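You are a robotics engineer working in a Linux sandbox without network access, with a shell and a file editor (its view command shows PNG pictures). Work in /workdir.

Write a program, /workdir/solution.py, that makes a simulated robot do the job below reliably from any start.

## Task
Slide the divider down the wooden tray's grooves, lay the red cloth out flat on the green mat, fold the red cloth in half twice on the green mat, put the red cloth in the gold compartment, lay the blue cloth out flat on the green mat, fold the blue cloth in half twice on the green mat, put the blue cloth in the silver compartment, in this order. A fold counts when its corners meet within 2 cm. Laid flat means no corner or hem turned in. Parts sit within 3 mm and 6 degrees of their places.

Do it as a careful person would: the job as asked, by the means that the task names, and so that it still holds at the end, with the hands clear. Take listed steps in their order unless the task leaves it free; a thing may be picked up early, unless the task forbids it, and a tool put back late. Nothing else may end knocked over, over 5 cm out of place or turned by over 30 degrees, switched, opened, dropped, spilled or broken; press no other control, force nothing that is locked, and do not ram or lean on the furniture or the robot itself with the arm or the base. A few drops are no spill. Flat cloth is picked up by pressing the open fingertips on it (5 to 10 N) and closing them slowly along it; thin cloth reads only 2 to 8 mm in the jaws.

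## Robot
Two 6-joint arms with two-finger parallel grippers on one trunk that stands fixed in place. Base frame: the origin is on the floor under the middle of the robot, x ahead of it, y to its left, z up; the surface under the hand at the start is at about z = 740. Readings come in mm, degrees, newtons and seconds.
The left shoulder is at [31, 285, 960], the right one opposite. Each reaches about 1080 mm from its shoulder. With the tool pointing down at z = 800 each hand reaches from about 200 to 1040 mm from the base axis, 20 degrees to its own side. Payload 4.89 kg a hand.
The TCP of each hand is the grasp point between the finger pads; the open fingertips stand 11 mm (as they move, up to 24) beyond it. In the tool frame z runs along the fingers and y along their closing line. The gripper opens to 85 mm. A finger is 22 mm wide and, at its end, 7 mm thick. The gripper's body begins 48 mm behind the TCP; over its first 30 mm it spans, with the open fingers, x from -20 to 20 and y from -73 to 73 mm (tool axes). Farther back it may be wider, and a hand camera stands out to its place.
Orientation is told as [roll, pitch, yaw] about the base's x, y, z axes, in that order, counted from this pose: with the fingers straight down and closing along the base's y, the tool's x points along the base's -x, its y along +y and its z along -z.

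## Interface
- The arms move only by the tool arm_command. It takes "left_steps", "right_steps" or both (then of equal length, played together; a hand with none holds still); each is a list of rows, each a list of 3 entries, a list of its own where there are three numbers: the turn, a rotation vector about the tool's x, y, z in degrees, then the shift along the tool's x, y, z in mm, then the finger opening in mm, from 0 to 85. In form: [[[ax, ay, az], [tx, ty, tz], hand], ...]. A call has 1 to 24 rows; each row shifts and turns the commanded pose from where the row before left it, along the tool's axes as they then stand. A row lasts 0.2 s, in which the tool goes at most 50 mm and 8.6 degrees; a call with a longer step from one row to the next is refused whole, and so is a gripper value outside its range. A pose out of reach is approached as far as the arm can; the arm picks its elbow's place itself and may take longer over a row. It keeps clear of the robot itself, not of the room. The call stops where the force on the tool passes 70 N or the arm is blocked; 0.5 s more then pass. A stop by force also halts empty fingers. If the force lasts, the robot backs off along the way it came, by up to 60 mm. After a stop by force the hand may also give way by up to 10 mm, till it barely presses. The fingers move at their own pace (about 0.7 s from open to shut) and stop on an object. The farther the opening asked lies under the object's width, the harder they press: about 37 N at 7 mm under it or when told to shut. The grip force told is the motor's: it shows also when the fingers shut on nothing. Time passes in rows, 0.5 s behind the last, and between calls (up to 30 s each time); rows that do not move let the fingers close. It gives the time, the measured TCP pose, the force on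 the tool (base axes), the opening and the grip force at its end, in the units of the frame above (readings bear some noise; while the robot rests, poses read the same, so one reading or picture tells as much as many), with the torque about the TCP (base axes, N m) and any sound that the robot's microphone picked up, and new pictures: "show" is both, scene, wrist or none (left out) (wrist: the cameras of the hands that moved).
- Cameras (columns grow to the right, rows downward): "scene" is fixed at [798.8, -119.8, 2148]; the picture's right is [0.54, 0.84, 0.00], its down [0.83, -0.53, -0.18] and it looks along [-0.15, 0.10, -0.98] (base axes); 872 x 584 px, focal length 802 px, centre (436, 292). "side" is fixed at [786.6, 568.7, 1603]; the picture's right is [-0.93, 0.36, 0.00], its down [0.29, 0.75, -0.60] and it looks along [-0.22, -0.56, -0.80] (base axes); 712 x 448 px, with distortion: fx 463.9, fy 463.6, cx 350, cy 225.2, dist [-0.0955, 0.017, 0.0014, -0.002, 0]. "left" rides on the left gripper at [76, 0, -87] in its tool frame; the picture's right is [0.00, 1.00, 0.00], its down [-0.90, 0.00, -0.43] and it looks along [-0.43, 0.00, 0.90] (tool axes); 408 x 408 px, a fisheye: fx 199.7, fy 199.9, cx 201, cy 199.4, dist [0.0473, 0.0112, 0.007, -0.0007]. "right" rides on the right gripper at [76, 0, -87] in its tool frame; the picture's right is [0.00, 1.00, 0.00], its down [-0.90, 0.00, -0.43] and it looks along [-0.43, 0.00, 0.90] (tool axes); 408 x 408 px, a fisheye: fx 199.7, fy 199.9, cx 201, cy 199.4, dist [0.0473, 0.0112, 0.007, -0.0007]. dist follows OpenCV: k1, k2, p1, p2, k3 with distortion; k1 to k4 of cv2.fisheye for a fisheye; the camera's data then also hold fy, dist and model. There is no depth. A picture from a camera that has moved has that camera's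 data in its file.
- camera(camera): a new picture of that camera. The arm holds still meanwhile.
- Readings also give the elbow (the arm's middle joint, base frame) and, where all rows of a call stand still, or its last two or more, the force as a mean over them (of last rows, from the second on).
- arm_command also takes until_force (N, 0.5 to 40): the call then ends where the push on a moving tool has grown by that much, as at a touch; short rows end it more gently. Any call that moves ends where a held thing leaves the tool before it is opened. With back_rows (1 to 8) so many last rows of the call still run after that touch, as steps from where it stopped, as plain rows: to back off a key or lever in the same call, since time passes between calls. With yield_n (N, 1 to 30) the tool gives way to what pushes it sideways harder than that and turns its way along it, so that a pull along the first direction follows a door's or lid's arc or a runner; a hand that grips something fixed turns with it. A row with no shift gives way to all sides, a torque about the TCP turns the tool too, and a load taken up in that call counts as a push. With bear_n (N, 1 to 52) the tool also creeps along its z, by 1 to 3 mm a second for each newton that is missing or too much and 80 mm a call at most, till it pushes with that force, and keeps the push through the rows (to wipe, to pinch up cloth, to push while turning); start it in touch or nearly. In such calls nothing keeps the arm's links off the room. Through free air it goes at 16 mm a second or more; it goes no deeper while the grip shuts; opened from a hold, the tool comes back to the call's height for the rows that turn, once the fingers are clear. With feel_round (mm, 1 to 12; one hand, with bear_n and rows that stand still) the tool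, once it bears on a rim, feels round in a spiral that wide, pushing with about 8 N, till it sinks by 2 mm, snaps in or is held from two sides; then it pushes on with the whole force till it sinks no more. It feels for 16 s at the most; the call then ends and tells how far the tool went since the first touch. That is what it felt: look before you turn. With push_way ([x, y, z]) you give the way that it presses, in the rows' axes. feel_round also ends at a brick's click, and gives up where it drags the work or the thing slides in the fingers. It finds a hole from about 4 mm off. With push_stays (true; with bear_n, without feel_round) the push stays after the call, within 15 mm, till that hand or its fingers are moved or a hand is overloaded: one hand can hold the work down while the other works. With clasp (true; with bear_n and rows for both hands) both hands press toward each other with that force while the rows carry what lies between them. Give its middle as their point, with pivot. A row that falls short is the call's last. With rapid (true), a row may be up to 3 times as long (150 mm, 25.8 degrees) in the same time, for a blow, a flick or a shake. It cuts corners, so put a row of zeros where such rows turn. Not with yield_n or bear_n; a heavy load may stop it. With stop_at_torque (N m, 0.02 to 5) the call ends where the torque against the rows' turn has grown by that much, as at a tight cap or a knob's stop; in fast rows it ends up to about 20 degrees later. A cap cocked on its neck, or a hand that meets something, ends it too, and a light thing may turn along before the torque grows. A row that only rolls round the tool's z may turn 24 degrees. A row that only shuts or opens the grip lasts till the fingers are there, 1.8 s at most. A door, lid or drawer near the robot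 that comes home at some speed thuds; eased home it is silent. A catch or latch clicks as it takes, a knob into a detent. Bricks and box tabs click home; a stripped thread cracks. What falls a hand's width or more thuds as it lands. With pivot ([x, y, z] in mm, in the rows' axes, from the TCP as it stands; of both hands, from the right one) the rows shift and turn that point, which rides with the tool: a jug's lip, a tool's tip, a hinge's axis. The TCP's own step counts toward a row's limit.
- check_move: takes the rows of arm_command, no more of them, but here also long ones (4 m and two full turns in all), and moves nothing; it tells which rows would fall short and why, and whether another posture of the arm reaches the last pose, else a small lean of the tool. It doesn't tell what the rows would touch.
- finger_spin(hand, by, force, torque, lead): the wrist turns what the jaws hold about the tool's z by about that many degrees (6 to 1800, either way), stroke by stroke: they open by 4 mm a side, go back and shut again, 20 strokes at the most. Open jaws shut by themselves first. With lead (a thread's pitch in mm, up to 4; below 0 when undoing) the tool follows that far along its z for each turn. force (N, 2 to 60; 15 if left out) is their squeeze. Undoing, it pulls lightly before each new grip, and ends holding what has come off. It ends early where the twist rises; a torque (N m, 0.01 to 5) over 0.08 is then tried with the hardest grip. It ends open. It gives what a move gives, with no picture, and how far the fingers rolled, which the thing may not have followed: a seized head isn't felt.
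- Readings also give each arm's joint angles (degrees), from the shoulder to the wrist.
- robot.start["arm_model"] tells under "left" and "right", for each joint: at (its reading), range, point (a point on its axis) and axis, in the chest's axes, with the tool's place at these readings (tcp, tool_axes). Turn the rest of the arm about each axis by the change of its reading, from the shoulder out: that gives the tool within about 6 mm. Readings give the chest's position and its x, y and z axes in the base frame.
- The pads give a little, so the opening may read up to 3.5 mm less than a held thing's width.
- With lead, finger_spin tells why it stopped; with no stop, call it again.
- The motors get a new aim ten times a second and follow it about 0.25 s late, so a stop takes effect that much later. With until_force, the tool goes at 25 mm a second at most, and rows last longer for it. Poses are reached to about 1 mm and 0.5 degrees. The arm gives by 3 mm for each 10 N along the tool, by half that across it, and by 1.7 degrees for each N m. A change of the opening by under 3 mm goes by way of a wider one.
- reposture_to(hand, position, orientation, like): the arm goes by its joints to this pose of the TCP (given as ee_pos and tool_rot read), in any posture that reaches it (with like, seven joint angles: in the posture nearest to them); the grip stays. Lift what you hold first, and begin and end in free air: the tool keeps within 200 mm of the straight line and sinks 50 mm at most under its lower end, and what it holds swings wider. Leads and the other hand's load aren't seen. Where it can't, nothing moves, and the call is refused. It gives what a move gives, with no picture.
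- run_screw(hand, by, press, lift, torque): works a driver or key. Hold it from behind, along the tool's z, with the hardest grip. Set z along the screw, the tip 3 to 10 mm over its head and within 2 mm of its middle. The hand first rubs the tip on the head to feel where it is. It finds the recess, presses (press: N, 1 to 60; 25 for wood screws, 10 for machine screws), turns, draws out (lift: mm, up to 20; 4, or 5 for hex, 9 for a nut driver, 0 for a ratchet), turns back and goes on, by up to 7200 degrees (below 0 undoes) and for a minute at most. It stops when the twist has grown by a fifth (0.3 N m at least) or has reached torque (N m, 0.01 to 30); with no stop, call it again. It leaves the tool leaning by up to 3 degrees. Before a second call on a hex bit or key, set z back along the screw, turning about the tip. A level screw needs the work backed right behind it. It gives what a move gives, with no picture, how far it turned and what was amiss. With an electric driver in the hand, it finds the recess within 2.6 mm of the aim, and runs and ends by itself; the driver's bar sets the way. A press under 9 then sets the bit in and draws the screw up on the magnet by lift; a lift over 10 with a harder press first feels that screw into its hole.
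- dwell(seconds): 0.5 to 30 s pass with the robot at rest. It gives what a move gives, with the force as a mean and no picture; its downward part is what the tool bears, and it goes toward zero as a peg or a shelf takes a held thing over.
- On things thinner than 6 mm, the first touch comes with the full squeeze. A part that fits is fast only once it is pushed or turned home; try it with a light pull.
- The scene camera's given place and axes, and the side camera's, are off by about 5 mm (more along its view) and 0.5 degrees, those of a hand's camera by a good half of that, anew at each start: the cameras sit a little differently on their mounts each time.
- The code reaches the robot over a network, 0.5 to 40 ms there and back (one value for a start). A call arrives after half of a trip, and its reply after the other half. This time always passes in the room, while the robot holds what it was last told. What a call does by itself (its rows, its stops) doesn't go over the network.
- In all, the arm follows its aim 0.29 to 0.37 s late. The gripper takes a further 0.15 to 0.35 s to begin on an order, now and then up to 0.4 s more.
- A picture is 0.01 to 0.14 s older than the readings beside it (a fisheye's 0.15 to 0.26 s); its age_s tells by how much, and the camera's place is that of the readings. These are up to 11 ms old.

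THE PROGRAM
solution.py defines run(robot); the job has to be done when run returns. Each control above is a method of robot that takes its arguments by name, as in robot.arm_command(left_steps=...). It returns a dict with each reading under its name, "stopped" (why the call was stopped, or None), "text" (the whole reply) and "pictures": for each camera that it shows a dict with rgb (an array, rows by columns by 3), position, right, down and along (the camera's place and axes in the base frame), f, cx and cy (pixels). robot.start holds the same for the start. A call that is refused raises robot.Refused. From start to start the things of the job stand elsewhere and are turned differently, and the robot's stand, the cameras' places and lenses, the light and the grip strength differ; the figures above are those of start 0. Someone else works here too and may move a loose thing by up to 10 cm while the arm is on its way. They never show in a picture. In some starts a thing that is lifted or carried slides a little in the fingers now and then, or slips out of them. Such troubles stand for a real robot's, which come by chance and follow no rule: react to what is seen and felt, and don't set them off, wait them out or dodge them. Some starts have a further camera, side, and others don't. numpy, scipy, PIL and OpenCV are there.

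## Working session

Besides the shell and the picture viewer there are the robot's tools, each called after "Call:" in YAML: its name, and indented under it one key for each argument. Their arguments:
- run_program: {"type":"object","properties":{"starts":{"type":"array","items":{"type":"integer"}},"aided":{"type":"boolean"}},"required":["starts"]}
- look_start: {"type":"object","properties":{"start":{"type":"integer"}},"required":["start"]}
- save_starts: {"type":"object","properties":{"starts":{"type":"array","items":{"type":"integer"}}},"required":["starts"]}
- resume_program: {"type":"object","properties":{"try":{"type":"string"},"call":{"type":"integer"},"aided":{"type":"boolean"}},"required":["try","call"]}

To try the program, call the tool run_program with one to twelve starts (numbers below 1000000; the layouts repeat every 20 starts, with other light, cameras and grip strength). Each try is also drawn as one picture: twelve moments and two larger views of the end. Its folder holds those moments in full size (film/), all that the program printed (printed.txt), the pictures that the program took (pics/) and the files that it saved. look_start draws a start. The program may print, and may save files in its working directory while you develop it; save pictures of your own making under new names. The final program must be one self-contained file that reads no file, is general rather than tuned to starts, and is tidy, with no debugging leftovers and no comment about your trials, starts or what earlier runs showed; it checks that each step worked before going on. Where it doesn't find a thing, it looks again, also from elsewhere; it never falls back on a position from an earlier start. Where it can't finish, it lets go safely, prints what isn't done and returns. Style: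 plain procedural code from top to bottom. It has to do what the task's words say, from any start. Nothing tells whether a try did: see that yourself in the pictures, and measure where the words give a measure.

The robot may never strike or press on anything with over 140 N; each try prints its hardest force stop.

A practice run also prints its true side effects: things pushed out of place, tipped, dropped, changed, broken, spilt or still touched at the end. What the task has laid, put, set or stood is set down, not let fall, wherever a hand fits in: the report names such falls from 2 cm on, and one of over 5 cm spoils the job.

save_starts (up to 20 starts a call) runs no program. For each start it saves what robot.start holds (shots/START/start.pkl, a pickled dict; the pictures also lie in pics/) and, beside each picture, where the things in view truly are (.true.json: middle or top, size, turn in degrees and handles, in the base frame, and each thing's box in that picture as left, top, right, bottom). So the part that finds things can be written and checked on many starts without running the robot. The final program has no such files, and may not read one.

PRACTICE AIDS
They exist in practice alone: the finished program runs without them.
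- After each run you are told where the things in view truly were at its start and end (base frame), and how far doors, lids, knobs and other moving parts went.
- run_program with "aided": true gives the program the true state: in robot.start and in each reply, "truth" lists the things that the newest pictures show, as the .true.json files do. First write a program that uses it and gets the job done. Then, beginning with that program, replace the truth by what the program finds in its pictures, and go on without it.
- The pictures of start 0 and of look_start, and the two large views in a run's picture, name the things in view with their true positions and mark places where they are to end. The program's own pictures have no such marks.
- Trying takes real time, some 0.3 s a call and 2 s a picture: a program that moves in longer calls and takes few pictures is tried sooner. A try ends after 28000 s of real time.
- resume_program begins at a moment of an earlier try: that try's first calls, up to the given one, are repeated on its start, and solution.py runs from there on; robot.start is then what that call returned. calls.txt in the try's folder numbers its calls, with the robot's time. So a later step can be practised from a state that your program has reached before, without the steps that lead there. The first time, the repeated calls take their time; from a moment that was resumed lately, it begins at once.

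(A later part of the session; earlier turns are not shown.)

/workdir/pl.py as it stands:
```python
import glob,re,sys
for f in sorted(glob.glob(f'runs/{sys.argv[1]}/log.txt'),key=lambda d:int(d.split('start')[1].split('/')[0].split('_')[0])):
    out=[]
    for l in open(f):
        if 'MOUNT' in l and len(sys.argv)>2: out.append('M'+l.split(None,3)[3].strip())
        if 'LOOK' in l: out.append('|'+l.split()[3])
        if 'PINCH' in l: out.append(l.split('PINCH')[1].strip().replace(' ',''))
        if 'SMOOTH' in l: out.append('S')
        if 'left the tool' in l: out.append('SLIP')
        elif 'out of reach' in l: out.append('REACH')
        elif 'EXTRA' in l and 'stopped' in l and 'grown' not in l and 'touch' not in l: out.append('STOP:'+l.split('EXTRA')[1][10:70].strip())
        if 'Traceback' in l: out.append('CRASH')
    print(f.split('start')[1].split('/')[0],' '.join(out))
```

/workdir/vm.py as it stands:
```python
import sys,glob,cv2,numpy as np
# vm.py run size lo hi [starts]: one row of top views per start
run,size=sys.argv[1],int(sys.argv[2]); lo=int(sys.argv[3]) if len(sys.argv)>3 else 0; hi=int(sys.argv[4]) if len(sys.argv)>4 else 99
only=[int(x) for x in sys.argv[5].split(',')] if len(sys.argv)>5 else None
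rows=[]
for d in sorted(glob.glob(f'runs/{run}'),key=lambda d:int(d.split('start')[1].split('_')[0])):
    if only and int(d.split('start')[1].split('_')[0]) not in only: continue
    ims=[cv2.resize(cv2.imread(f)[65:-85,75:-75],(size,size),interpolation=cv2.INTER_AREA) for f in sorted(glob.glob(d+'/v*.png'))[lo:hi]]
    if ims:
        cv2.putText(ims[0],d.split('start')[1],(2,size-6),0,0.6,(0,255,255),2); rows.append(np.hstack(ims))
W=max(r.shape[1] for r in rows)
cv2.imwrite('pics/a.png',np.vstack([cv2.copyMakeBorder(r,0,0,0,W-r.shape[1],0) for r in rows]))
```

Call:
run_program:
  starts: [8,9,10,11,12,13,14,15,16,17,18,19]
  aided: true

```text
start 8: the program ran to its end; ended at 116 s after 78 calls; force stops 0; side effects: none; picture: runs/012_start8/film.png
truly, at the start (base frame, mm): dark divider middle [862.0, 191.0, 767.0], turned -64.0 degrees; red cloth middle [553.0, -291.0, 758.0]; green mat top [614.0, 15.0, 741.0], turned -90.0 degrees; gold compartment top [527.0, 330.0, 745.0], turned -90.0 degrees; blue cloth middle [728.0, -291.0, 757.0]; silver compartment top [701.0, 330.0, 745.0], turned -90.0 degrees; wooden cloth tray middle [614.0, 330.0, 760.0], turned -90.0 degrees; purple case middle [589.0, 495.0, 753.0], turned -97.0 degrees; scrap tray middle [649.0, -510.0, 751.0], turned -90.0 degrees; white case middle [679.0, 490.0, 753.0], turned -85.0 degrees; clogged cartridge middle [534.0, -560.0, 763.0], turned -90.0 degrees
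truly, at the end (base frame, mm): dark divider middle [612.0, 343.0, 786.0], turned -90.0 degrees; red cloth middle [553.0, -291.0, 758.0]; green mat top [614.0, 15.0, 741.0], turned -90.0 degrees; gold compartment top [525.0, 338.0, 745.0], turned -90.0 degrees; blue cloth middle [728.0, -291.0, 757.0]; silver compartment top [699.0, 337.0, 745.0], turned -90.0 degrees; purple case middle [589.0, 495.0, 753.0], turned -97.0 degrees; wooden cloth tray middle [612.0, 337.0, 760.0], turned -90.0 degrees; clogged cartridge middle [534.0, -560.0, 763.0], turned -90.0 degrees; scrap tray middle [649.0, -510.0, 751.0], turned -90.0 degrees; white case middle [679.0, 490.0, 753.0], turned -85.0 degrees; mailer right front ear middle [506.0, 580.0, 741.0], turned to 0.0 degrees (shut 90.0, open 0.0); knurled filter nut middle [639.0, -660.0, 847.0], turned -90.0 degrees; mailer right side middle [582.0, 580.0, 741.0], turned to 0.0 degrees (shut 90.0, open 0.0); filter cover middle [639.0, -660.0, 802.0], turned -90.0 degrees; mailer right back ear middle [657.0, 580.0, 741.0], turned to 0.0 degrees (shut 90.0, open 0.0)
truly, parts that move: mailer right front ear turns from 90 (shut) to 0 (open) degrees: 0 at the start, 0 to 0 on the way, 0 at the end; mailer right side turns from 90 (shut) to 0 (open) degrees: 0 at the start, 0 to 0 on the way, 0 at the end; mailer right back ear turns from 90 (shut) to 0 (open) degrees: 0 at the start, 0 to 0 on the way, 0 at the end; mailer right lid wing turns from 90 (shut) to 0 (open) degrees: 0 at the start, 0 to 0 on the way, 0 at the end; mailer front wall turns from 90 (shut) to 0 (open) degrees: -0 at the start, -0 to -0 on the way, -0 at the end; mailer wall top turns from 90 (shut) to 0 (open) degrees: -0 at the start, -0 to -0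 on the way, -0 at the end; mailer inner wall turns from 90 (shut) to 0 (open) degrees: -0 at the start, -0 to -0 on the way, -0 at the end
Not done: sliding the divider down its grooves
Not done: folding the red cloth and putting it in the gold compartment
Not done: folding the blue cloth and putting it in the silver compartment

start 9: the program ran to its end; ended at 753 s after 329 calls; force stops 0; side effects: none; picture: runs/012_start9/film.png
truly, at the start (base frame, mm): dark divider middle [843.0, 95.0, 767.0], turned -98.0 degrees; red cloth middle [553.0, -291.0, 758.0]; green mat top [614.0, 15.0, 741.0], turned -90.0 degrees; gold compartment top [527.0, 330.0, 745.0], turned -90.0 degrees; blue cloth middle [728.0, -291.0, 757.0]; silver compartment top [701.0, 330.0, 745.0], turned -90.0 degrees; scrap tray middle [649.0, -510.0, 751.0], turned -90.0 degrees; knurled filter nut middle [639.0, -660.0, 847.0], turned -90.0 degrees; clogged cartridge middle [534.0, -560.0, 763.0], turned -90.0 degrees; filter cover middle [639.0, -660.0, 802.0], turned -90.0 degrees; wooden cloth tray middle [614.0, 330.0, 760.0], turned -90.0 degrees; slotted block middle [843.0, 95.0, 747.0], turned -98.0 degrees; filter leaflet middle [948.0, -660.0, 873.0], turned -90.0 degrees
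truly, at the end (base frame, mm): dark divider middle [614.0, 333.0, 768.0], turned -90.0 degrees; red cloth middle [583.0, -14.0, 746.0]; green mat top [614.0, 15.0, 741.0], turned -90.0 degrees; gold compartment top [527.0, 333.0, 745.0], turned -90.0 degrees; blue cloth middle [728.0, -291.0, 757.0]; silver compartment top [701.0, 333.0, 745.0], turned -90.0 degrees; purple case middle [589.0, 495.0, 753.0], turned -97.0 degrees; clogged cartridge middle [534.0, -560.0, 763.0], turned -90.0 degrees; wooden cloth tray middle [614.0, 333.0, 760.0], turned -90.0 degrees; scrap tray middle [649.0, -510.0, 751.0], turned -90.0 degrees; white case middle [679.0, 490.0, 753.0], turned -85.0 degrees; mailer right front ear middle [506.0, 580.0, 741.0], turned to 0.0 degrees (shut 90.0, open 0.0); knurled filter nut middle [639.0, -660.0, 847.0], turned -90.0 degrees; mailer right side middle [582.0, 580.0, 741.0], turned to 0.0 degrees (shut 90.0, open 0.0); filter cover middle [639.0, -660.0, 802.0], turned -90.0 degrees; mailer right back ear middle [657.0, 580.0, 741.0], turned to 0.0 degrees (shut 90.0, open 0.0)
truly, parts that move: mailer right front ear turns from 90 (shut) to 0 (open) degrees: 0 at the start, 0 to 0 on the way, 0 at the end; mailer right side turns from 90 (shut) to 0 (open) degrees: 0 at the start, 0 to 0 on the way, 0 at the end; mailer right back ear turns from 90 (shut) to 0 (open) degrees: 0 at the start, 0 to 0 on the way, 0 at the end; mailer right lid wing turns from 90 (shut) to 0 (open) degrees: 0 at the start, 0 to 0 on the way, 0 at the end; mailer front wall turns from 90 (shut) to 0 (open) degrees: -0 at the start, -0 to -0 on the way, -0 at the end; mailer wall top turns from 90 (shut) to 0 (open) degrees: -0 at the start, -0 to -0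 on the way, -0 at the end; mailer inner wall turns from 90 (shut) to 0 (open) degrees: -0 at the start, -0 to -0 on the way, -0 at the end
Not done: folding the red cloth and putting it in the gold compartment
Not done: folding the blue cloth and putting it in the silver compartment

start 10: the program ran to its end; ended at 762 s after 357 calls; force stops 0; side effects: none; picture: runs/012_start10/film.png
truly, at the start (base frame, mm): dark divider middle [855.0, 76.0, 767.0], turned -104.0 degrees; red cloth middle [553.0, -291.0, 758.0]; green mat top [614.0, 15.0, 741.0], turned -90.0 degrees; gold compartment top [527.0, 330.0, 745.0], turned -90.0 degrees; blue cloth middle [729.0, -291.0, 757.0]; silver compartment top [701.0, 330.0, 745.0], turned -90.0 degrees; clogged cartridge middle [534.0, -560.0, 763.0], turned -90.0 degrees; scrap tray middle [649.0, -510.0, 751.0], turned -90.0 degrees; wooden cloth tray middle [614.0, 330.0, 760.0], turned -90.0 degrees; knurled filter nut middle [639.0, -660.0, 847.0], turned -90.0 degrees; filter cover middle [639.0, -660.0, 802.0], turned -90.0 degrees; purple case middle [589.0, 495.0, 753.0], turned -97.0 degrees; white case middle [679.0, 490.0, 753.0], turned -85.0 degrees
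truly, at the end (base frame, mm): dark divider middle [614.0, 331.0, 768.0], turned -90.0 degrees; red cloth middle [529.0, 336.0, 753.0]; green mat top [614.0, 15.0, 741.0], turned -90.0 degrees; gold compartment top [527.0, 331.0, 745.0], turned -90.0 degrees; blue cloth middle [637.0, 27.0, 745.0]; silver compartment top [701.0, 332.0, 745.0], turned -90.0 degrees; purple case middle [589.0, 495.0, 753.0], turned -97.0 degrees; clogged cartridge middle [534.0, -560.0, 763.0], turned -90.0 degrees; wooden cloth tray middle [614.0, 332.0, 760.0], turned -90.0 degrees; scrap tray middle [649.0, -510.0, 751.0], turned -90.0 degrees; white case middle [679.0, 490.0, 753.0], turned -85.0 degrees; mailer right front ear middle [506.0, 580.0, 741.0], turned to 0.0 degrees (shut 90.0, open 0.0); knurled filter nut middle [639.0, -660.0, 847.0], turned -90.0 degrees; mailer right side middle [582.0, 580.0, 741.0], turned to 0.0 degrees (shut 90.0, open 0.0); filter cover middle [639.0, -660.0, 802.0], turned -90.0 degrees; mailer right back ear middle [657.0, 580.0, 741.0], turned to 0.0 degrees (shut 90.0, open 0.0)
truly, parts that move: mailer right front ear turns from 90 (shut) to 0 (open) degrees: 0 at the start, 0 to 0 on the way, 0 at the end; mailer right side turns from 90 (shut) to 0 (open) degrees: 0 at the start, 0 to 0 on the way, 0 at the end; mailer right back ear turns from 90 (shut) to 0 (open) degrees: 0 at the start, 0 to 0 on the way, 0 at the end; mailer right lid wing turns from 90 (shut) to 0 (open) degrees: 0 at the start, 0 to 0 on the way, 0 at the end; mailer front wall turns from 90 (shut) to 0 (open) degrees: -0 at the start, -0 to -0 on the way, -0 at the end; mailer wall top turns from 90 (shut) to 0 (open) degrees: -0 at the start, -0 to -0 on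 the way, -0 at the end; mailer inner wall turns from 90 (shut) to 0 (open) degrees: -0 at the start, -0 to -0 on the way, -0 at the end; mailer back wall turns from 90 (shut) to 0 (open) degrees: -0 at the start, -0 to -0 on the way, -0 at the end
Not done: folding the blue cloth and putting it in the silver compartment

start 11: the program ran to its end; ended at 795 s after 367 calls; force stops 0; side effects: none; picture: runs/012_start11/film.png
truly, at the start (base frame, mm): dark divider middle [827.0, 27.0, 767.0], turned -85.0 degrees; red cloth middle [553.0, -291.0, 758.0]; green mat top [614.0, 15.0, 741.0], turned -90.0 degrees; gold compartment top [527.0, 330.0, 745.0], turned -90.0 degrees; blue cloth middle [728.0, -291.0, 757.0]; silver compartment top [701.0, 330.0, 745.0], turned -90.0 degrees; scrap tray middle [649.0, -510.0, 751.0], turned -90.0 degrees; wooden cloth tray middle [614.0, 330.0, 760.0], turned -90.0 degrees; clogged cartridge middle [534.0, -560.0, 763.0], turned -90.0 degrees; knurled filter nut middle [639.0, -660.0, 847.0], turned -90.0 degrees
truly, at the end (base frame, mm): dark divider middle [614.0, 332.0, 768.0], turned -90.0 degrees; red cloth middle [660.0, 13.0, 744.0]; green mat top [614.0, 15.0, 741.0], turned -90.0 degrees; gold compartment top [526.0, 332.0, 745.0], turned -90.0 degrees; blue cloth middle [728.0, -292.0, 757.0]; silver compartment top [700.0, 332.0, 745.0], turned -90.0 degrees; purple case middle [589.0, 495.0, 753.0], turned -97.0 degrees; clogged cartridge middle [534.0, -560.0, 763.0], turned -90.0 degrees; wooden cloth tray middle [613.0, 332.0, 760.0], turned -90.0 degrees; scrap tray middle [649.0, -510.0, 751.0], turned -90.0 degrees; white case middle [679.0, 490.0, 753.0],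 turned -85.0 degrees; mailer right front ear middle [506.0, 580.0, 741.0], turned to 0.0 degrees (shut 90.0, open 0.0); knurled filter nut middle [639.0, -660.0, 847.0], turned -90.0 degrees; mailer right side middle [582.0, 580.0, 741.0], turned to 0.0 degrees (shut 90.0, open 0.0); filter cover middle [639.0, -660.0, 802.0], turned -90.0 degrees; mailer right back ear middle [657.0, 580.0, 741.0], turned to 0.0 degrees (shut 90.0, open 0.0)
truly, parts that move: mailer right front ear turns from 90 (shut) to 0 (open) degrees: 0 at the start, 0 to 0 on the way, 0 at the end; mailer right side turns from 90 (shut) to 0 (open) degrees: 0 at the start, 0 to 0 on the way, 0 at the end; mailer right back ear turns from 90 (shut) to 0 (open) degrees: 0 at the start, 0 to 0 on the way, 0 at the end; mailer right lid wing turns from 90 (shut) to 0 (open) degrees: 0 at the start, 0 to 0 on the way, 0 at the end; mailer front wall turns from 90 (shut) to 0 (open) degrees: -0 at the start, -0 to -0 on the way, -0 at the end; mailer wall top turns from 90 (shut) to 0 (open) degrees: -0 at the start, -0 to -0 on the way, -0 at the end; mailer inner wall turns from 90 (shut) to 0 (open) degrees: -0 at the start, -0 to -0 on the way, -0 at the end
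Not done: folding the red cloth and putting it in the gold compartment
Not done: folding the blue cloth and putting it in the silver compartment

start 12: the program ran to its end; ended at 636 s after 329 calls; force stops 0; side effects: none; picture: runs/012_start12/film.png
truly, at the start (base frame, mm): dark divider middle [817.0, 48.0, 767.0], turned -89.0 degrees; red cloth middle [553.0, -291.0, 758.0]; green mat top [614.0, 15.0, 741.0], turned -90.0 degrees; gold compartment top [527.0, 330.0, 745.0], turned -90.0 degrees; blue cloth middle [728.0, -291.0, 757.0]; silver compartment top [701.0, 330.0, 745.0], turned -90.0 degrees; scrap tray middle [649.0, -510.0, 751.0], turned -90.0 degrees; knurled filter nut middle [639.0, -660.0, 847.0], turned -90.0 degrees; filter cover middle [639.0, -660.0, 802.0], turned -90.0 degrees; clogged cartridge middle [534.0, -560.0, 763.0], turned -90.0 degrees; wooden cloth tray middle [614.0, 330.0, 760.0], turned -90.0 degrees; filter leaflet middle [948.0, -660.0, 873.0], turned -90.0 degrees; slotted block middle [817.0, 48.0, 747.0], turned -89.0 degrees
truly, at the end (base frame, mm): dark divider middle [614.0, 333.0, 768.0], turned -90.0 degrees; red cloth middle [632.0, 22.0, 745.0]; green mat top [614.0, 15.0, 741.0], turned -90.0 degrees; gold compartment top [527.0, 333.0, 745.0], turned -90.0 degrees; blue cloth middle [728.0, -291.0, 757.0]; silver compartment top [701.0, 333.0, 745.0], turned -90.0 degrees; purple case middle [589.0, 495.0, 753.0], turned -97.0 degrees; clogged cartridge middle [534.0, -560.0, 763.0], turned -90.0 degrees; wooden cloth tray middle [614.0, 333.0, 760.0], turned -90.0 degrees; scrap tray middle [649.0, -510.0, 751.0], turned -90.0 degrees; white case middle [679.0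, 490.0, 753.0], turned -85.0 degrees; mailer right front ear middle [506.0, 580.0, 741.0], turned to 0.0 degrees (shut 90.0, open 0.0); mailer right side middle [582.0, 580.0, 741.0], turned to 0.0 degrees (shut 90.0, open 0.0); knurled filter nut middle [639.0, -660.0, 847.0], turned -90.0 degrees; filter cover middle [639.0, -660.0, 802.0], turned -90.0 degrees; mailer right back ear middle [657.0, 580.0, 741.0], turned to 0.0 degrees (shut 90.0, open 0.0)
truly, parts that move: mailer right front ear turns from 90 (shut) to 0 (open) degrees: 0 at the start, 0 to 0 on the way, 0 at the end; mailer right side turns from 90 (shut) to 0 (open) degrees: 0 at the start, 0 to 0 on the way, 0 at the end; mailer right back ear turns from 90 (shut) to 0 (open) degrees: 0 at the start, 0 to 0 on the way, 0 at the end; mailer right lid wing turns from 90 (shut) to 0 (open) degrees: 0 at the start, 0 to 0 on the way, 0 at the end; mailer front wall turns from 90 (shut) to 0 (open) degrees: -0 at the start, -0 to -0 on the way, -0 at the end; mailer wall top turns from 90 (shut) to 0 (open) degrees: -0 at the start, -0 to -0 on the way, -0 at the end; mailer inner wall turns from 90 (shut) to 0 (open) degrees: -0 at the start, -0 to -0 on the way, -0 at the end
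Not done: folding the red cloth and putting it in the gold compartment
Not done: folding the blue cloth and putting it in the silver compartment

start 13: the program ran to its end; ended at 760 s after 358 calls; force stops 0; side effects: none; picture: runs/012_start13/film.png
truly, at the start (base frame, mm): dark divider middle [841.0, 27.0, 767.0], turned -107.0 degrees; red cloth middle [553.0, -291.0, 758.0]; green mat top [614.0, 15.0, 741.0], turned -90.0 degrees; gold compartment top [527.0, 330.0, 745.0], turned -90.0 degrees; blue cloth middle [729.0, -291.0, 757.0]; silver compartment top [701.0, 330.0, 745.0], turned -90.0 degrees; wooden cloth tray middle [614.0, 330.0, 760.0], turned -90.0 degrees; scrap tray middle [649.0, -510.0, 751.0], turned -90.0 degrees; clogged cartridge middle [534.0, -560.0, 763.0], turned -90.0 degrees; knurled filter nut middle [639.0, -660.0, 847.0], turned -90.0 degrees; filter cover middle [639.0, -660.0, 802.0], turned -90.0 degrees; slotted block middle [841.0, 27.0, 747.0], turned -107.0 degrees; purple case middle [589.0, 495.0, 753.0], turned -97.0 degrees; white case middle [679.0, 490.0, 753.0], turned -85.0 degrees
truly, at the end (base frame, mm): dark divider middle [614.0, 333.0, 768.0], turned -90.0 degrees; red cloth middle [671.0, 49.0, 751.0]; green mat top [614.0, 15.0, 741.0], turned -90.0 degrees; gold compartment top [527.0, 332.0, 745.0], turned -90.0 degrees; blue cloth middle [728.0, -291.0, 757.0]; silver compartment top [701.0, 332.0, 745.0], turned -90.0 degrees; purple case middle [589.0, 495.0, 753.0], turned -97.0 degrees; clogged cartridge middle [534.0, -560.0, 763.0], turned -90.0 degrees; wooden cloth tray middle [614.0, 332.0, 760.0], turned -90.0 degrees; scrap tray middle [649.0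, -510.0, 751.0], turned -90.0 degrees; white case middle [679.0, 490.0, 753.0], turned -85.0 degrees; mailer right front ear middle [506.0, 580.0, 741.0], turned to 0.0 degrees (shut 90.0, open 0.0); knurled filter nut middle [639.0, -660.0, 847.0], turned -90.0 degrees; mailer right side middle [582.0, 580.0, 741.0], turned to 0.0 degrees (shut 90.0, open 0.0); filter cover middle [639.0, -660.0, 802.0], turned -90.0 degrees; mailer right back ear middle [657.0, 580.0, 741.0], turned to 0.0 degrees (shut 90.0, open 0.0)
truly, parts that move: mailer right front ear turns from 90 (shut) to 0 (open) degrees: 0 at the start, 0 to 0 on the way, 0 at the end; mailer right side turns from 90 (shut) to 0 (open) degrees: 0 at the start, 0 to 0 on the way, 0 at the end; mailer right back ear turns from 90 (shut) to 0 (open) degrees: 0 at the start, 0 to 0 on the way, 0 at the end; mailer right lid wing turns from 90 (shut) to 0 (open) degrees: 0 at the start, 0 to 0 on the way, 0 at the end; mailer front wall turns from 90 (shut) to 0 (open) degrees: -0 at the start, -0 to -0 on the way, -0 at the end; mailer wall top turns from 90 (shut) to 0 (open) degrees: -0 at the start, -0 to -0 on the way, -0 at the end; mailer inner wall turns from 90 (shut) to 0 (open) degrees: -0 at the start, -0 to -0 on the way, -0 at the end
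Not done: folding the red cloth and putting it in the gold compartment
Not done: folding the blue cloth and putting it in the silver compartment

start 14: the program ran to its end; ended at 766 s after 338 calls; force stops 0; side effects: none; picture: runs/012_start14/film.png
truly, at the start (base frame, mm): dark divider middle [829.0, 81.0, 767.0], turned -96.0 degrees; red cloth middle [553.0, -291.0, 758.0]; green mat top [614.0, 15.0, 741.0], turned -90.0 degrees; gold compartment top [527.0, 330.0, 745.0], turned -90.0 degrees; blue cloth middle [729.0, -291.0, 757.0]; silver compartment top [701.0, 330.0, 745.0], turned -90.0 degrees; mailer right front ear middle [506.0, 580.0, 741.0], turned to 0.0 degrees (shut 90.0, open 0.0); mailer inner wall middle [463.0, 695.0, 741.0], turned to -0.0 degrees (shut 90.0, open 0.0); mailer wall top middle [485.0, 695.0, 741.0], turned to -0.0 degrees (shut 90.0, open 0.0); mailer front wall middle [507.0, 695.0, 741.0], turned to -0.0 degrees (shut 90.0, open 0.0); scrap tray middle [649.0, -510.0, 751.0], turned -90.0 degrees; mailer right side middle [582.0, 580.0, 741.0], turned to 0.0 degrees (shut 90.0, open 0.0); clogged cartridge middle [534.0, -560.0, 763.0], turned -90.0 degrees; purple case middle [589.0, 495.0, 753.0], turned -97.0 degrees; mailer middle [582.0, 695.0, 741.0], turned -90.0 degrees; knurled filter nut middle [639.0, -660.0, 847.0], turned -90.0 degrees
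truly, at the end (base frame, mm): dark divider middle [614.0, 333.0, 768.0], turned -90.0 degrees; red cloth middle [594.0, 14.0, 744.0]; green mat top [614.0, 15.0, 741.0], turned -90.0 degrees; gold compartment top [527.0, 333.0, 745.0], turned -90.0 degrees; blue cloth middle [729.0, -291.0, 757.0]; silver compartment top [701.0, 333.0, 745.0], turned -90.0 degrees; purple case middle [589.0, 495.0, 753.0], turned -97.0 degrees; clogged cartridge middle [534.0, -560.0, 763.0], turned -90.0 degrees; wooden cloth tray middle [614.0, 333.0, 760.0], turned -90.0 degrees; scrap tray middle [649.0, -510.0, 751.0], turned -90.0 degrees; white case middle [679.0, 490.0, 753.0], turned -85.0 degrees; mailer right front ear middle [506.0, 580.0, 741.0], turned to 0.0 degrees (shut 90.0, open 0.0); knurled filter nut middle [639.0, -660.0, 847.0], turned -90.0 degrees; mailer right side middle [582.0, 580.0, 741.0], turned to 0.0 degrees (shut 90.0, open 0.0); filter cover middle [639.0, -660.0, 802.0], turned -90.0 degrees; mailer right back ear middle [657.0, 580.0, 741.0], turned to 0.0 degrees (shut 90.0, open 0.0)
truly, parts that move: mailer right front ear turns from 90 (shut) to 0 (open) degrees: 0 at the start, 0 to 0 on the way, 0 at the end; mailer inner wall turns from 90 (shut) to 0 (open) degrees: -0 at the start, -0 to -0 on the way, -0 at the end; mailer wall top turns from 90 (shut) to 0 (open) degrees: -0 at the start, -0 to -0 on the way, -0 at the end; mailer front wall turns from 90 (shut) to 0 (open) degrees: -0 at the start, -0 to -0 on the way, -0 at the end; mailer right side turns from 90 (shut) to 0 (open) degrees: 0 at the start, 0 to 0 on the way, 0 at the end; mailer right back ear turns from 90 (shut) to 0 (open) degrees: 0 at the start, 0 to 0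 on the way, 0 at the end; mailer right lid wing turns from 90 (shut) to 0 (open) degrees: 0 at the start, 0 to 0 on the way, 0 at the end
Not done: folding the red cloth and putting it in the gold compartment
Not done: folding the blue cloth and putting it in the silver compartment

start 15: the program ran to its end; ended at 764 s after 362 calls; force stops 0; side effects: none; picture: runs/012_start15/film.png
truly, at the start (base frame, mm): dark divider middle [865.0, 153.0, 767.0], turned -61.0 degrees; red cloth middle [553.0, -291.0, 758.0]; green mat top [614.0, 15.0, 741.0], turned -90.0 degrees; gold compartment top [527.0, 330.0, 745.0], turned -90.0 degrees; blue cloth middle [728.0, -291.0, 757.0]; silver compartment top [701.0, 330.0, 745.0], turned -90.0 degrees; wooden cloth tray middle [614.0, 330.0, 760.0], turned -90.0 degrees; scrap tray middle [649.0, -510.0, 751.0], turned -90.0 degrees; clogged cartridge middle [534.0, -560.0, 763.0], turned -90.0 degrees; knurled filter nut middle [639.0, -660.0, 847.0], turned -90.0 degrees
truly, at the end (base frame, mm): dark divider middle [613.0, 331.0, 768.0], turned -90.0 degrees; red cloth middle [664.0, -9.0, 746.0]; green mat top [614.0, 15.0, 741.0], turned -90.0 degrees; gold compartment top [526.0, 331.0, 745.0], turned -90.0 degrees; blue cloth middle [728.0, -291.0, 757.0]; silver compartment top [700.0, 332.0, 745.0], turned -90.0 degrees; purple case middle [589.0, 495.0, 753.0], turned -97.0 degrees; clogged cartridge middle [534.0, -560.0, 763.0], turned -90.0 degrees; wooden cloth tray middle [613.0, 331.0, 760.0], turned -90.0 degrees; scrap tray middle [649.0, -510.0, 751.0], turned -90.0 degrees; white case middle [679.0, 490.0, 753.0], turned -85.0 degrees; mailer right front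 ear middle [506.0, 580.0, 741.0], turned to 0.0 degrees (shut 90.0, open 0.0); knurled filter nut middle [639.0, -660.0, 847.0], turned -90.0 degrees; mailer right side middle [582.0, 580.0, 741.0], turned to 0.0 degrees (shut 90.0, open 0.0); filter cover middle [639.0, -660.0, 802.0], turned -90.0 degrees; mailer right back ear middle [657.0, 580.0, 741.0], turned to 0.0 degrees (shut 90.0, open 0.0)
truly, parts that move: mailer right front ear turns from 90 (shut) to 0 (open) degrees: 0 at the start, 0 to 0 on the way, 0 at the end; mailer right side turns from 90 (shut) to 0 (open) degrees: 0 at the start, 0 to 0 on the way, 0 at the end; mailer right back ear turns from 90 (shut) to 0 (open) degrees: 0 at the start, 0 to 0 on the way, 0 at the end; mailer right lid wing turns from 90 (shut) to 0 (open) degrees: 0 at the start, 0 to 0 on the way, 0 at the end; mailer front wall turns from 90 (shut) to 0 (open) degrees: -0 at the start, -0 to -0 on the way, -0 at the end; mailer wall top turns from 90 (shut) to 0 (open) degrees: -0 at the start, -0 to -0 on the way, -0 at the end; mailer inner wall turns from 90 (shut) to 0 (open) degrees: -0 at the start, -0 to -0 on the way, -0 at the end
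Not done: folding the red cloth and putting it in the gold compartment
Not done: folding the blue cloth and putting it in the silver compartment

start 16: the program ran to its end; ended at 781 s after 360 calls; force stops 0; side effects: none; picture: runs/012_start16/film.png
truly, at the start (base frame, mm): dark divider middle [857.0, 48.0, 767.0], turned -110.0 degrees; red cloth middle [553.0, -291.0, 758.0]; green mat top [614.0, 15.0, 741.0], turned -90.0 degrees; gold compartment top [527.0, 330.0, 745.0], turned -90.0 degrees; blue cloth middle [729.0, -291.0, 757.0]; silver compartment top [701.0, 330.0, 745.0], turned -90.0 degrees; wooden cloth tray middle [614.0, 330.0, 760.0], turned -90.0 degrees; slotted block middle [857.0, 48.0, 747.0], turned -110.0 degrees; white case middle [679.0, 490.0, 753.0], turned -85.0 degrees; purple case middle [589.0, 495.0, 753.0], turned -97.0 degrees; clogged cartridge middle [534.0, -560.0, 763.0], turned -90.0 degrees; scrap tray middle [649.0, -510.0, 751.0], turned -90.0 degrees; knurled filter nut middle [639.0, -660.0, 847.0], turned -90.0 degrees; filter cover middle [639.0, -660.0, 802.0], turned -90.0 degrees
truly, at the end (base frame, mm): dark divider middle [613.0, 332.0, 768.0], turned -90.0 degrees; red cloth middle [552.0, 2.0, 746.0]; green mat top [614.0, 15.0, 741.0], turned -90.0 degrees; gold compartment top [526.0, 332.0, 745.0], turned -90.0 degrees; blue cloth middle [729.0, -291.0, 757.0]; silver compartment top [700.0, 333.0, 745.0], turned -90.0 degrees; purple case middle [589.0, 495.0, 753.0], turned -97.0 degrees; clogged cartridge middle [534.0, -560.0, 763.0], turned -90.0 degrees; wooden cloth tray middle [613.0, 333.0, 760.0], turned -90.0 degrees; scrap tray middle [649.0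, -510.0, 751.0], turned -90.0 degrees; white case middle [679.0, 490.0, 753.0], turned -85.0 degrees; mailer right front ear middle [506.0, 580.0, 741.0], turned to 0.0 degrees (shut 90.0, open 0.0); knurled filter nut middle [639.0, -660.0, 847.0], turned -90.0 degrees; mailer right side middle [582.0, 580.0, 741.0], turned to 0.0 degrees (shut 90.0, open 0.0); filter cover middle [639.0, -660.0, 802.0], turned -90.0 degrees; mailer right back ear middle [657.0, 580.0, 741.0], turned to 0.0 degrees (shut 90.0, open 0.0)
truly, parts that move: mailer right front ear turns from 90 (shut) to 0 (open) degrees: 0 at the start, 0 to 0 on the way, 0 at the end; mailer right side turns from 90 (shut) to 0 (open) degrees: 0 at the start, 0 to 0 on the way, 0 at the end; mailer right back ear turns from 90 (shut) to 0 (open) degrees: 0 at the start, 0 to 0 on the way, 0 at the end; mailer right lid wing turns from 90 (shut) to 0 (open) degrees: 0 at the start, 0 to 0 on the way, 0 at the end; mailer front wall turns from 90 (shut) to 0 (open) degrees: -0 at the start, -0 to -0 on the way, -0 at the end; mailer wall top turns from 90 (shut) to 0 (open) degrees: -0 at the start, -0 to -0 on the way, -0 at the end; mailer inner wall turns from 90 (shut) to 0 (open) degrees: -0 at the start, -0 to -0 on the way, -0 at the end
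Not done: folding the red cloth and putting it in the gold compartment
Not done: folding the blue cloth and putting it in the silver compartment

start 17: the program ran to its end; ended at 768 s after 364 calls; force stops 0; side effects: none; picture: runs/012_start17/film.png
truly, at the start (base frame, mm): dark divider middle [872.0, 108.0, 767.0], turned -70.0 degrees; red cloth middle [553.0, -291.0, 758.0]; green mat top [614.0, 15.0, 741.0], turned -90.0 degrees; gold compartment top [527.0, 330.0, 745.0], turned -90.0 degrees; blue cloth middle [729.0, -291.0, 757.0]; silver compartment top [701.0, 330.0, 745.0], turned -90.0 degrees; scrap tray middle [649.0, -510.0, 751.0], turned -90.0 degrees; wooden cloth tray middle [614.0, 330.0, 760.0], turned -90.0 degrees; knurled filter nut middle [639.0, -660.0, 847.0], turned -90.0 degrees; clogged cartridge middle [534.0, -560.0, 763.0], turned -90.0 degrees; filter cover middle [639.0, -660.0, 802.0], turned -90.0 degrees; slotted block middle [872.0, 108.0, 747.0], turned -70.0 degrees; white case middle [679.0, 490.0, 753.0], turned -85.0 degrees; purple case middle [589.0, 495.0, 753.0], turned -97.0 degrees
truly, at the end (base frame, mm): dark divider middle [614.0, 333.0, 768.0], turned -90.0 degrees; red cloth middle [637.0, -7.0, 750.0]; green mat top [614.0, 15.0, 741.0], turned -90.0 degrees; gold compartment top [527.0, 333.0, 745.0], turned -90.0 degrees; blue cloth middle [727.0, -291.0, 757.0]; silver compartment top [701.0, 332.0, 745.0], turned -90.0 degrees; purple case middle [589.0, 495.0, 753.0], turned -97.0 degrees; clogged cartridge middle [534.0, -560.0, 763.0], turned -90.0 degrees; wooden cloth tray middle [614.0, 332.0, 760.0], turned -90.0 degrees; scrap tray middle [649.0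, -510.0, 751.0], turned -90.0 degrees; white case middle [679.0, 490.0, 753.0], turned -85.0 degrees; mailer right front ear middle [506.0, 580.0, 741.0], turned to 0.0 degrees (shut 90.0, open 0.0); knurled filter nut middle [639.0, -660.0, 847.0], turned -90.0 degrees; mailer right side middle [582.0, 580.0, 741.0], turned to 0.0 degrees (shut 90.0, open 0.0); filter cover middle [639.0, -660.0, 802.0], turned -90.0 degrees; mailer right back ear middle [657.0, 580.0, 741.0], turned to 0.0 degrees (shut 90.0, open 0.0)
truly, parts that move: mailer right front ear turns from 90 (shut) to 0 (open) degrees: 0 at the start, 0 to 0 on the way, 0 at the end; mailer right side turns from 90 (shut) to 0 (open) degrees: 0 at the start, 0 to 0 on the way, 0 at the end; mailer right back ear turns from 90 (shut) to 0 (open) degrees: 0 at the start, 0 to 0 on the way, 0 at the end; mailer right lid wing turns from 90 (shut) to 0 (open) degrees: 0 at the start, 0 to 0 on the way, 0 at the end; mailer front wall turns from 90 (shut) to 0 (open) degrees: -0 at the start, -0 to -0 on the way, -0 at the end; mailer wall top turns from 90 (shut) to 0 (open) degrees: -0 at the start, -0 to -0 on the way, -0 at the end; mailer inner wall turns from 90 (shut) to 0 (open) degrees: -0 at the start, -0 to -0 on the way, -0 at the end
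Not done: folding the red cloth and putting it in the gold compartment
Not done: folding the blue cloth and putting it in the silver compartment

start 18: the program ran to its end; ended at 748 s after 336 calls; force stops 0; side effects: none; picture: runs/012_start18/film.png
truly, at the start (base frame, mm): dark divider middle [828.0, 149.0, 767.0], turned -101.0 degrees; red cloth middle [553.0, -291.0, 758.0]; green mat top [614.0, 15.0, 741.0], turned -90.0 degrees; gold compartment top [527.0, 330.0, 745.0], turned -90.0 degrees; blue cloth middle [728.0, -291.0, 757.0]; silver compartment top [701.0, 330.0, 745.0], turned -90.0 degrees; wooden cloth tray middle [614.0, 330.0, 760.0], turned -90.0 degrees; scrap tray middle [649.0, -510.0, 751.0], turned -90.0 degrees; purple case middle [589.0, 495.0, 753.0], turned -97.0 degrees; clogged cartridge middle [534.0, -560.0, 763.0], turned -90.0 degrees; white case middle [679.0, 490.0, 753.0], turned -85.0 degrees; slotted block middle [828.0, 149.0, 747.0], turned -101.0 degrees; knurled filter nut middle [639.0, -660.0, 847.0], turned -90.0 degrees
truly, at the end (base frame, mm): dark divider middle [613.0, 333.0, 768.0], turned -90.0 degrees; red cloth middle [655.0, 26.0, 745.0]; green mat top [614.0, 15.0, 741.0], turned -90.0 degrees; gold compartment top [526.0, 333.0, 745.0], turned -90.0 degrees; blue cloth middle [728.0, -291.0, 757.0]; silver compartment top [700.0, 333.0, 745.0], turned -90.0 degrees; purple case middle [589.0, 495.0, 753.0], turned -97.0 degrees; clogged cartridge middle [534.0, -560.0, 763.0], turned -90.0 degrees; wooden cloth tray middle [613.0, 333.0, 760.0], turned -90.0 degrees; scrap tray middle [649.0, -510.0, 751.0], turned -90.0 degrees; white case middle [679.0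, 490.0, 753.0], turned -85.0 degrees; mailer right front ear middle [506.0, 580.0, 741.0], turned to 0.0 degrees (shut 90.0, open 0.0); knurled filter nut middle [639.0, -660.0, 847.0], turned -90.0 degrees; mailer right side middle [582.0, 580.0, 741.0], turned to 0.0 degrees (shut 90.0, open 0.0); filter cover middle [639.0, -660.0, 802.0], turned -90.0 degrees; mailer right back ear middle [657.0, 580.0, 741.0], turned to 0.0 degrees (shut 90.0, open 0.0)
truly, parts that move: mailer right front ear turns from 90 (shut) to 0 (open) degrees: 0 at the start, 0 to 0 on the way, 0 at the end; mailer right side turns from 90 (shut) to 0 (open) degrees: 0 at the start, 0 to 0 on the way, 0 at the end; mailer right back ear turns from 90 (shut) to 0 (open) degrees: 0 at the start, 0 to 0 on the way, 0 at the end; mailer right lid wing turns from 90 (shut) to 0 (open) degrees: 0 at the start, 0 to 0 on the way, 0 at the end; mailer front wall turns from 90 (shut) to 0 (open) degrees: -0 at the start, -0 to -0 on the way, -0 at the end; mailer wall top turns from 90 (shut) to 0 (open) degrees: -0 at the start, -0 to -0 on the way, -0 at the end; mailer inner wall turns from 90 (shut) to 0 (open) degrees: -0 at the start, -0 to -0 on the way, -0 at the end
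Not done: folding the red cloth and putting it in the gold compartment
Not done: folding the blue cloth and putting it in the silver compartment

start 19: the program ran to its end; ended at 773 s after 338 calls; force stops 0; side effects: none; picture: runs/012_start19/film.png
truly, at the start (base frame, mm): dark divider middle [844.0, 153.0, 767.0], turned -109.0 degrees; red cloth middle [553.0, -291.0, 758.0]; green mat top [614.0, 15.0, 741.0], turned -90.0 degrees; gold compartment top [527.0, 330.0, 745.0], turned -90.0 degrees; blue cloth middle [729.0, -291.0, 757.0]; silver compartment top [701.0, 330.0, 745.0], turned -90.0 degrees; wooden cloth tray middle [614.0, 330.0, 760.0], turned -90.0 degrees; scrap tray middle [649.0, -510.0, 751.0], turned -90.0 degrees; slotted block middle [844.0, 153.0, 747.0], turned -109.0 degrees; clogged cartridge middle [534.0, -560.0, 763.0], turned -90.0 degrees; knurled filter nut middle [639.0, -660.0, 847.0], turned -90.0 degrees; filter cover middle [639.0, -660.0, 802.0], turned -90.0 degrees; purple case middle [589.0, 495.0, 753.0], turned -97.0 degrees; white case middle [679.0, 490.0, 753.0], turned -85.0 degrees
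truly, at the end (base frame, mm): dark divider middle [612.0, 332.0, 768.0], turned -90.0 degrees; red cloth middle [567.0, 9.0, 745.0]; green mat top [614.0, 15.0, 741.0], turned -90.0 degrees; gold compartment top [525.0, 333.0, 745.0], turned -90.0 degrees; blue cloth middle [729.0, -291.0, 757.0]; silver compartment top [699.0, 333.0, 745.0], turned -90.0 degrees; purple case middle [589.0, 495.0, 753.0], turned -97.0 degrees; clogged cartridge middle [534.0, -560.0, 763.0], turned -90.0 degrees; wooden cloth tray middle [612.0, 333.0, 760.0], turned -90.0 degrees; scrap tray middle [649.0, -510.0, 751.0], turned -90.0 degrees; white case middle [679.0, 490.0, 753.0], turned -85.0 degrees; mailer right front ear middle [506.0, 580.0, 741.0], turned to 0.0 degrees (shut 90.0, open 0.0); knurled filter nut middle [639.0, -660.0, 847.0], turned -90.0 degrees; mailer right side middle [582.0, 580.0, 741.0], turned to 0.0 degrees (shut 90.0, open 0.0); filter cover middle [639.0, -660.0, 802.0], turned -90.0 degrees; mailer right back ear middle [657.0, 580.0, 741.0], turned to 0.0 degrees (shut 90.0, open 0.0)
truly, parts that move: mailer right front ear turns from 90 (shut) to 0 (open) degrees: 0 at the start, 0 to 0 on the way, 0 at the end; mailer right side turns from 90 (shut) to 0 (open) degrees: 0 at the start, 0 to 0 on the way, 0 at the end; mailer right back ear turns from 90 (shut) to 0 (open) degrees: 0 at the start, 0 to 0 on the way, 0 at the end; mailer right lid wing turns from 90 (shut) to 0 (open) degrees: 0 at the start, 0 to 0 on the way, 0 at the end; mailer front wall turns from 90 (shut) to 0 (open) degrees: -0 at the start, -0 to -0 on the way, -0 at the end; mailer wall top turns from 90 (shut) to 0 (open) degrees: -0 at the start, -0 to -0 on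 the way, -0 at the end; mailer inner wall turns from 90 (shut) to 0 (open) degrees: -0 at the start, -0 to -0 on the way, -0 at the end
Not done: folding the red cloth and putting it in the gold compartment
Not done: folding the blue cloth and putting it in the silver compartment
```

```bash
cd /workdir; python3 pl.py '012_*' | sed 's/STOP:n row 1[^|]*//g; s/|it/|/g' | cut -c1-900; python3 vm.py '012_*' 88 0 18
```

```text
8 
9 |0 |pile [1.7] |1 [8.5,0.0] |2 [1.1,2.7] |3 [2.0,1.8] |4 [2.0,2.1] |5 [1.9,1.7] |6 [1.6,2.3] |7 [1.8,1.5] |8 [1.9,3.4] |9 [1.8,1.8] |10 [2.0,2.4] |11 [2.0,2.3] |12 [1.8,2.9] |13 [2.4,1.6] |14 [2.4,2.1] |15 [2.0,0.0] |16 [2.4,1.9] |17 [2.0,2.0] |18 [2.0,1.1] |19 [1.7,3.4] |20 [2.2,1.6] |21 [2.1,1.7] 
10 |0 |pile [1.6] |1 [1.9,1.6] |2 S |3 [1.3,1.7] SLIP |once |0 [1.6,1.8] |1 [1.7,2.0] |2 S |3 [1.6,0.0] |once |0 [1.7,2.0] |1 [1.7,1.5] |once |0 [1.5,1.6] |1 S |2 [1.6,1.7] |once [1.6,2.1] |again [2.9,3.0] |stowed |0 |pile [0.0] |1 |pile [1.9] |2 [1.8,2.3] |3 [2.0,2.1] |4 [1.5,1.4] |5 [1.8,2.0] |6 [1.6,2.4] |7 [2.0,1.9] |8 [1.5,1.4] |9 [1.8,2.1] CRASH
11 |0 |pile [2.1] |1 [2.2,2.4] STOP:n row 2 (left hand): the force on the tool changed by as muc |2 [1.8,2.0] |3 S |4 [1.8,1.9] |5 S |6 [1.9,1.9] |once |0 [2.0,1.7] |1 [1.9,0.0] |2 [1.9,2.0] |3 [2.0,1.8] |4 [2.0,1.8] |5 [2.0,2.1] |6 [2.1,2.0] |7 [1.9,2.1] |8 [1.9,1.8] |9 S |10 [2.3,2.1] |11 S |12 [1.9,2.1] |13 S |14 [2.0,1.8] |once |0 [3.1,1.7] |1 [0.2,2.0] |2 [2.1,2.0] |3 [2.0,2.0] |4 [2.0,1.9] |5 S |6 [2.0,2.1] CRASH
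12 |0 |pile [2.0] |1 [2.2,1.2] |2 [1.9,1.4] |3 S |4 [1.3,0.0] |once |0 [2.0,1.8] |1 [2.0,1.7] |2 S |3 [0.0,1.9] |once |0 [2.2,2.1] |1 S |2 [1.8,0.2] |once |0 [2.2,1.5] |1 [2.0,1.9] |2 S |3 [0.0,1.6] |once |0 [2.0,2.4] |1 [1.9,2.1] |2 S |3 [1.9,2.3] |4 S |5 [1.3,1.8] SLIP |once |0 [2.0,2.1] |1 [2.2,2.3] |2 [1.5,0.0] |once
13 |0 |pile [2.4] |1 [1.5,0.6] |2 [2.2,1.7] STOP:n row 3 (left hand): the force on the tool changed by as muc |3 [1.9,0.4] |4 [1.8,1.9] |5 S |6 [2.0,1.9] |7 [2.4,2.1] |8 [2.1,2.0] |9 S |10 [0.0,0.0] |once |0 [2.2,2.1] |1 S |2 [1.8,2.0] |3 [1.9,1.8] |4 S |5 [2.0,0.0] |6 [8.5,2.1] |7 S |8 [1.9,1.3] |once [0.3,0.1] |again |0 [1.6,1.9] |1 [2.1,2.0] |2 S |3 [1.7,1.8] |once [2.5,2.6] |again SLIP [3.2,3.8] |stowed |0 |pile [1.5] CRASH
14 |0 |pile [3.0] |1 [2.0,1.7] STOP:n row 2 (right hand): the force on the tool changed by as mu |2 [0.9,1.6] SLIP |3 [2.1,1.7] |4 [1.9,1.5] |5 S |6 [1.5,1.5] |once |0 [1.9,2.0] |1 [1.7,1.6] |once |0 [1.5,1.5] |1 [1.8,2.0] |2 [1.3,0.1] |once |0 [1.9,1.6] |1 [0.6,1.2] |once |0 [1.8,1.5] |1 [1.1,1.6] SLIP |once [2.1,2.2] |again [1.9,2.1] |stowed |0 |pile [2.3] |1 [1.8,1.4] |2 [1.7,1.8] |3 [0.2,1.5] |4 [2.1,2.0] |5 [1.7,1.4] CRASH
15 |0 |pile [2.0] |1 [1.5,2.2] |2 [2.0,1.1] |3 S |4 [1.7,1.9] |5 S |6 [1.7,0.0] |once |0 [1.8,0.2] |1 [2.0,2.0] |2 S |3 [2.0,1.5] |once |0 [1.6,1.7] |1 [1.4,1.9] |2 S |3 [1.8,1.4] |4 S |5 [1.9,1.7] |6 S |7 [2.0,1.7] |once [0.1,3.2] |again |0 [1.8,3.0] |1 [1.3,1.7] |2 [1.4,0.0] |3 [2.1,1.5] |4 [2.1,1.9] |5 [1.8,2.1] |6 [2.0,1.7] |7 [1.9,1.6] |8 [1.7,1.9] 
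16 |0 |pile [2.4] |1 [1.7,2.5] STOP:n row 2 (left hand): the force on the tool changed by as muc |2 [1.4] |3 [2.1] |4 [2.1] |5 [1.6] |6 [1.7] |7 [1.6,2.0] |8 [8.5] |9 [1.6,1.6] |10 [2.0,1.6] |11 [1.9] |12 [2.8,2.1] |13 [1.4,2.6] |14 [1.2] |15 [1.6] |16 [1.5] |17 [1.6] |18 [1.8] |19 [2.1] |20 [1.6] |21 [2.5] |22 [1.5,1.4] |23 [2.1,2.2] 
17 |0 |pile [2.2] |1 [1.8,2.6] |2 [1.9,1.7] |3 [2.2,1.9] |4 [3.8,1.7] |once |0 [1.8,1.9] |1 [2.4,0.1] |2 [1.9,1.6] |3 [1.7,0.0] |once |0 [2.1,1.0] |1 S |2 [2.1,1.7] |3 S |4 [0.0,1.5] |once |0 [2.0,0.9] |1 S |2 [2.0,1.8] |3 S |4 [1.2,2.0] SLIP |once |0 [0.0,2.2] |1 [1.5,2.0] |2 [2.2,2.1] |3 S |4 [0.1,2.0] |5 [1.4,2.0] |6 S |7 [2.0,1.4] |once [1.9,4.0] |again |0 [0.0,1.1] |1 [0.0,2.2] CRASH
18 |0 |pile [1.7] |1 [2.0,1.8] |2 [2.8,8.7] |3 [0.2,1.9] |4 [2.1,8.2] |5 [1.3,1.6] |6 [3.8,2.1] |7 [2.2] |8 [2.1,2.2] STOP:n row 2 (left hand): the force on the tool changed by as muc |9 [1.4,4.3] SLIP |10 [1.8] |11 [1.5,1.3] STOP:n row 2 (right hand): the force on the tool changed by as mu |12 [1.6,2.0] |13 S |14 [0.2,2.1] |15 [1.7,1.9] |16 S |17 [2.3,2.0] |18 [1.9,1.9] |19 [0.0,2.1] |20 [1.6,1.8] |21 S |22 [2.0,1.9] |23 [1.4,2.2] 
19 |0 |pile [2.6] |1 [1.6,2.4] |2 [0.0,8.3] |3 [8.4,1.5] |4 [1.9,1.5] |5 [1.7,1.8] |6 [1.8,1.9] |7 [2.0,0.8] |8 [1.5,2.0] |9 [1.5,1.9] |10 [1.7,1.8] |11 [1.6,2.1] |12 [0.1,1.9] |13 [1.9,7.9] |14 [1.6,1.9] |15 [1.9,2.0] |16 S |17 [1.7,2.9] |18 [1.6,1.6] |19 [2.1,2.4] |20 [1.5,1.6] |21 S |22 [1.7,1.9] |23 [2.3,2.7] 
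```

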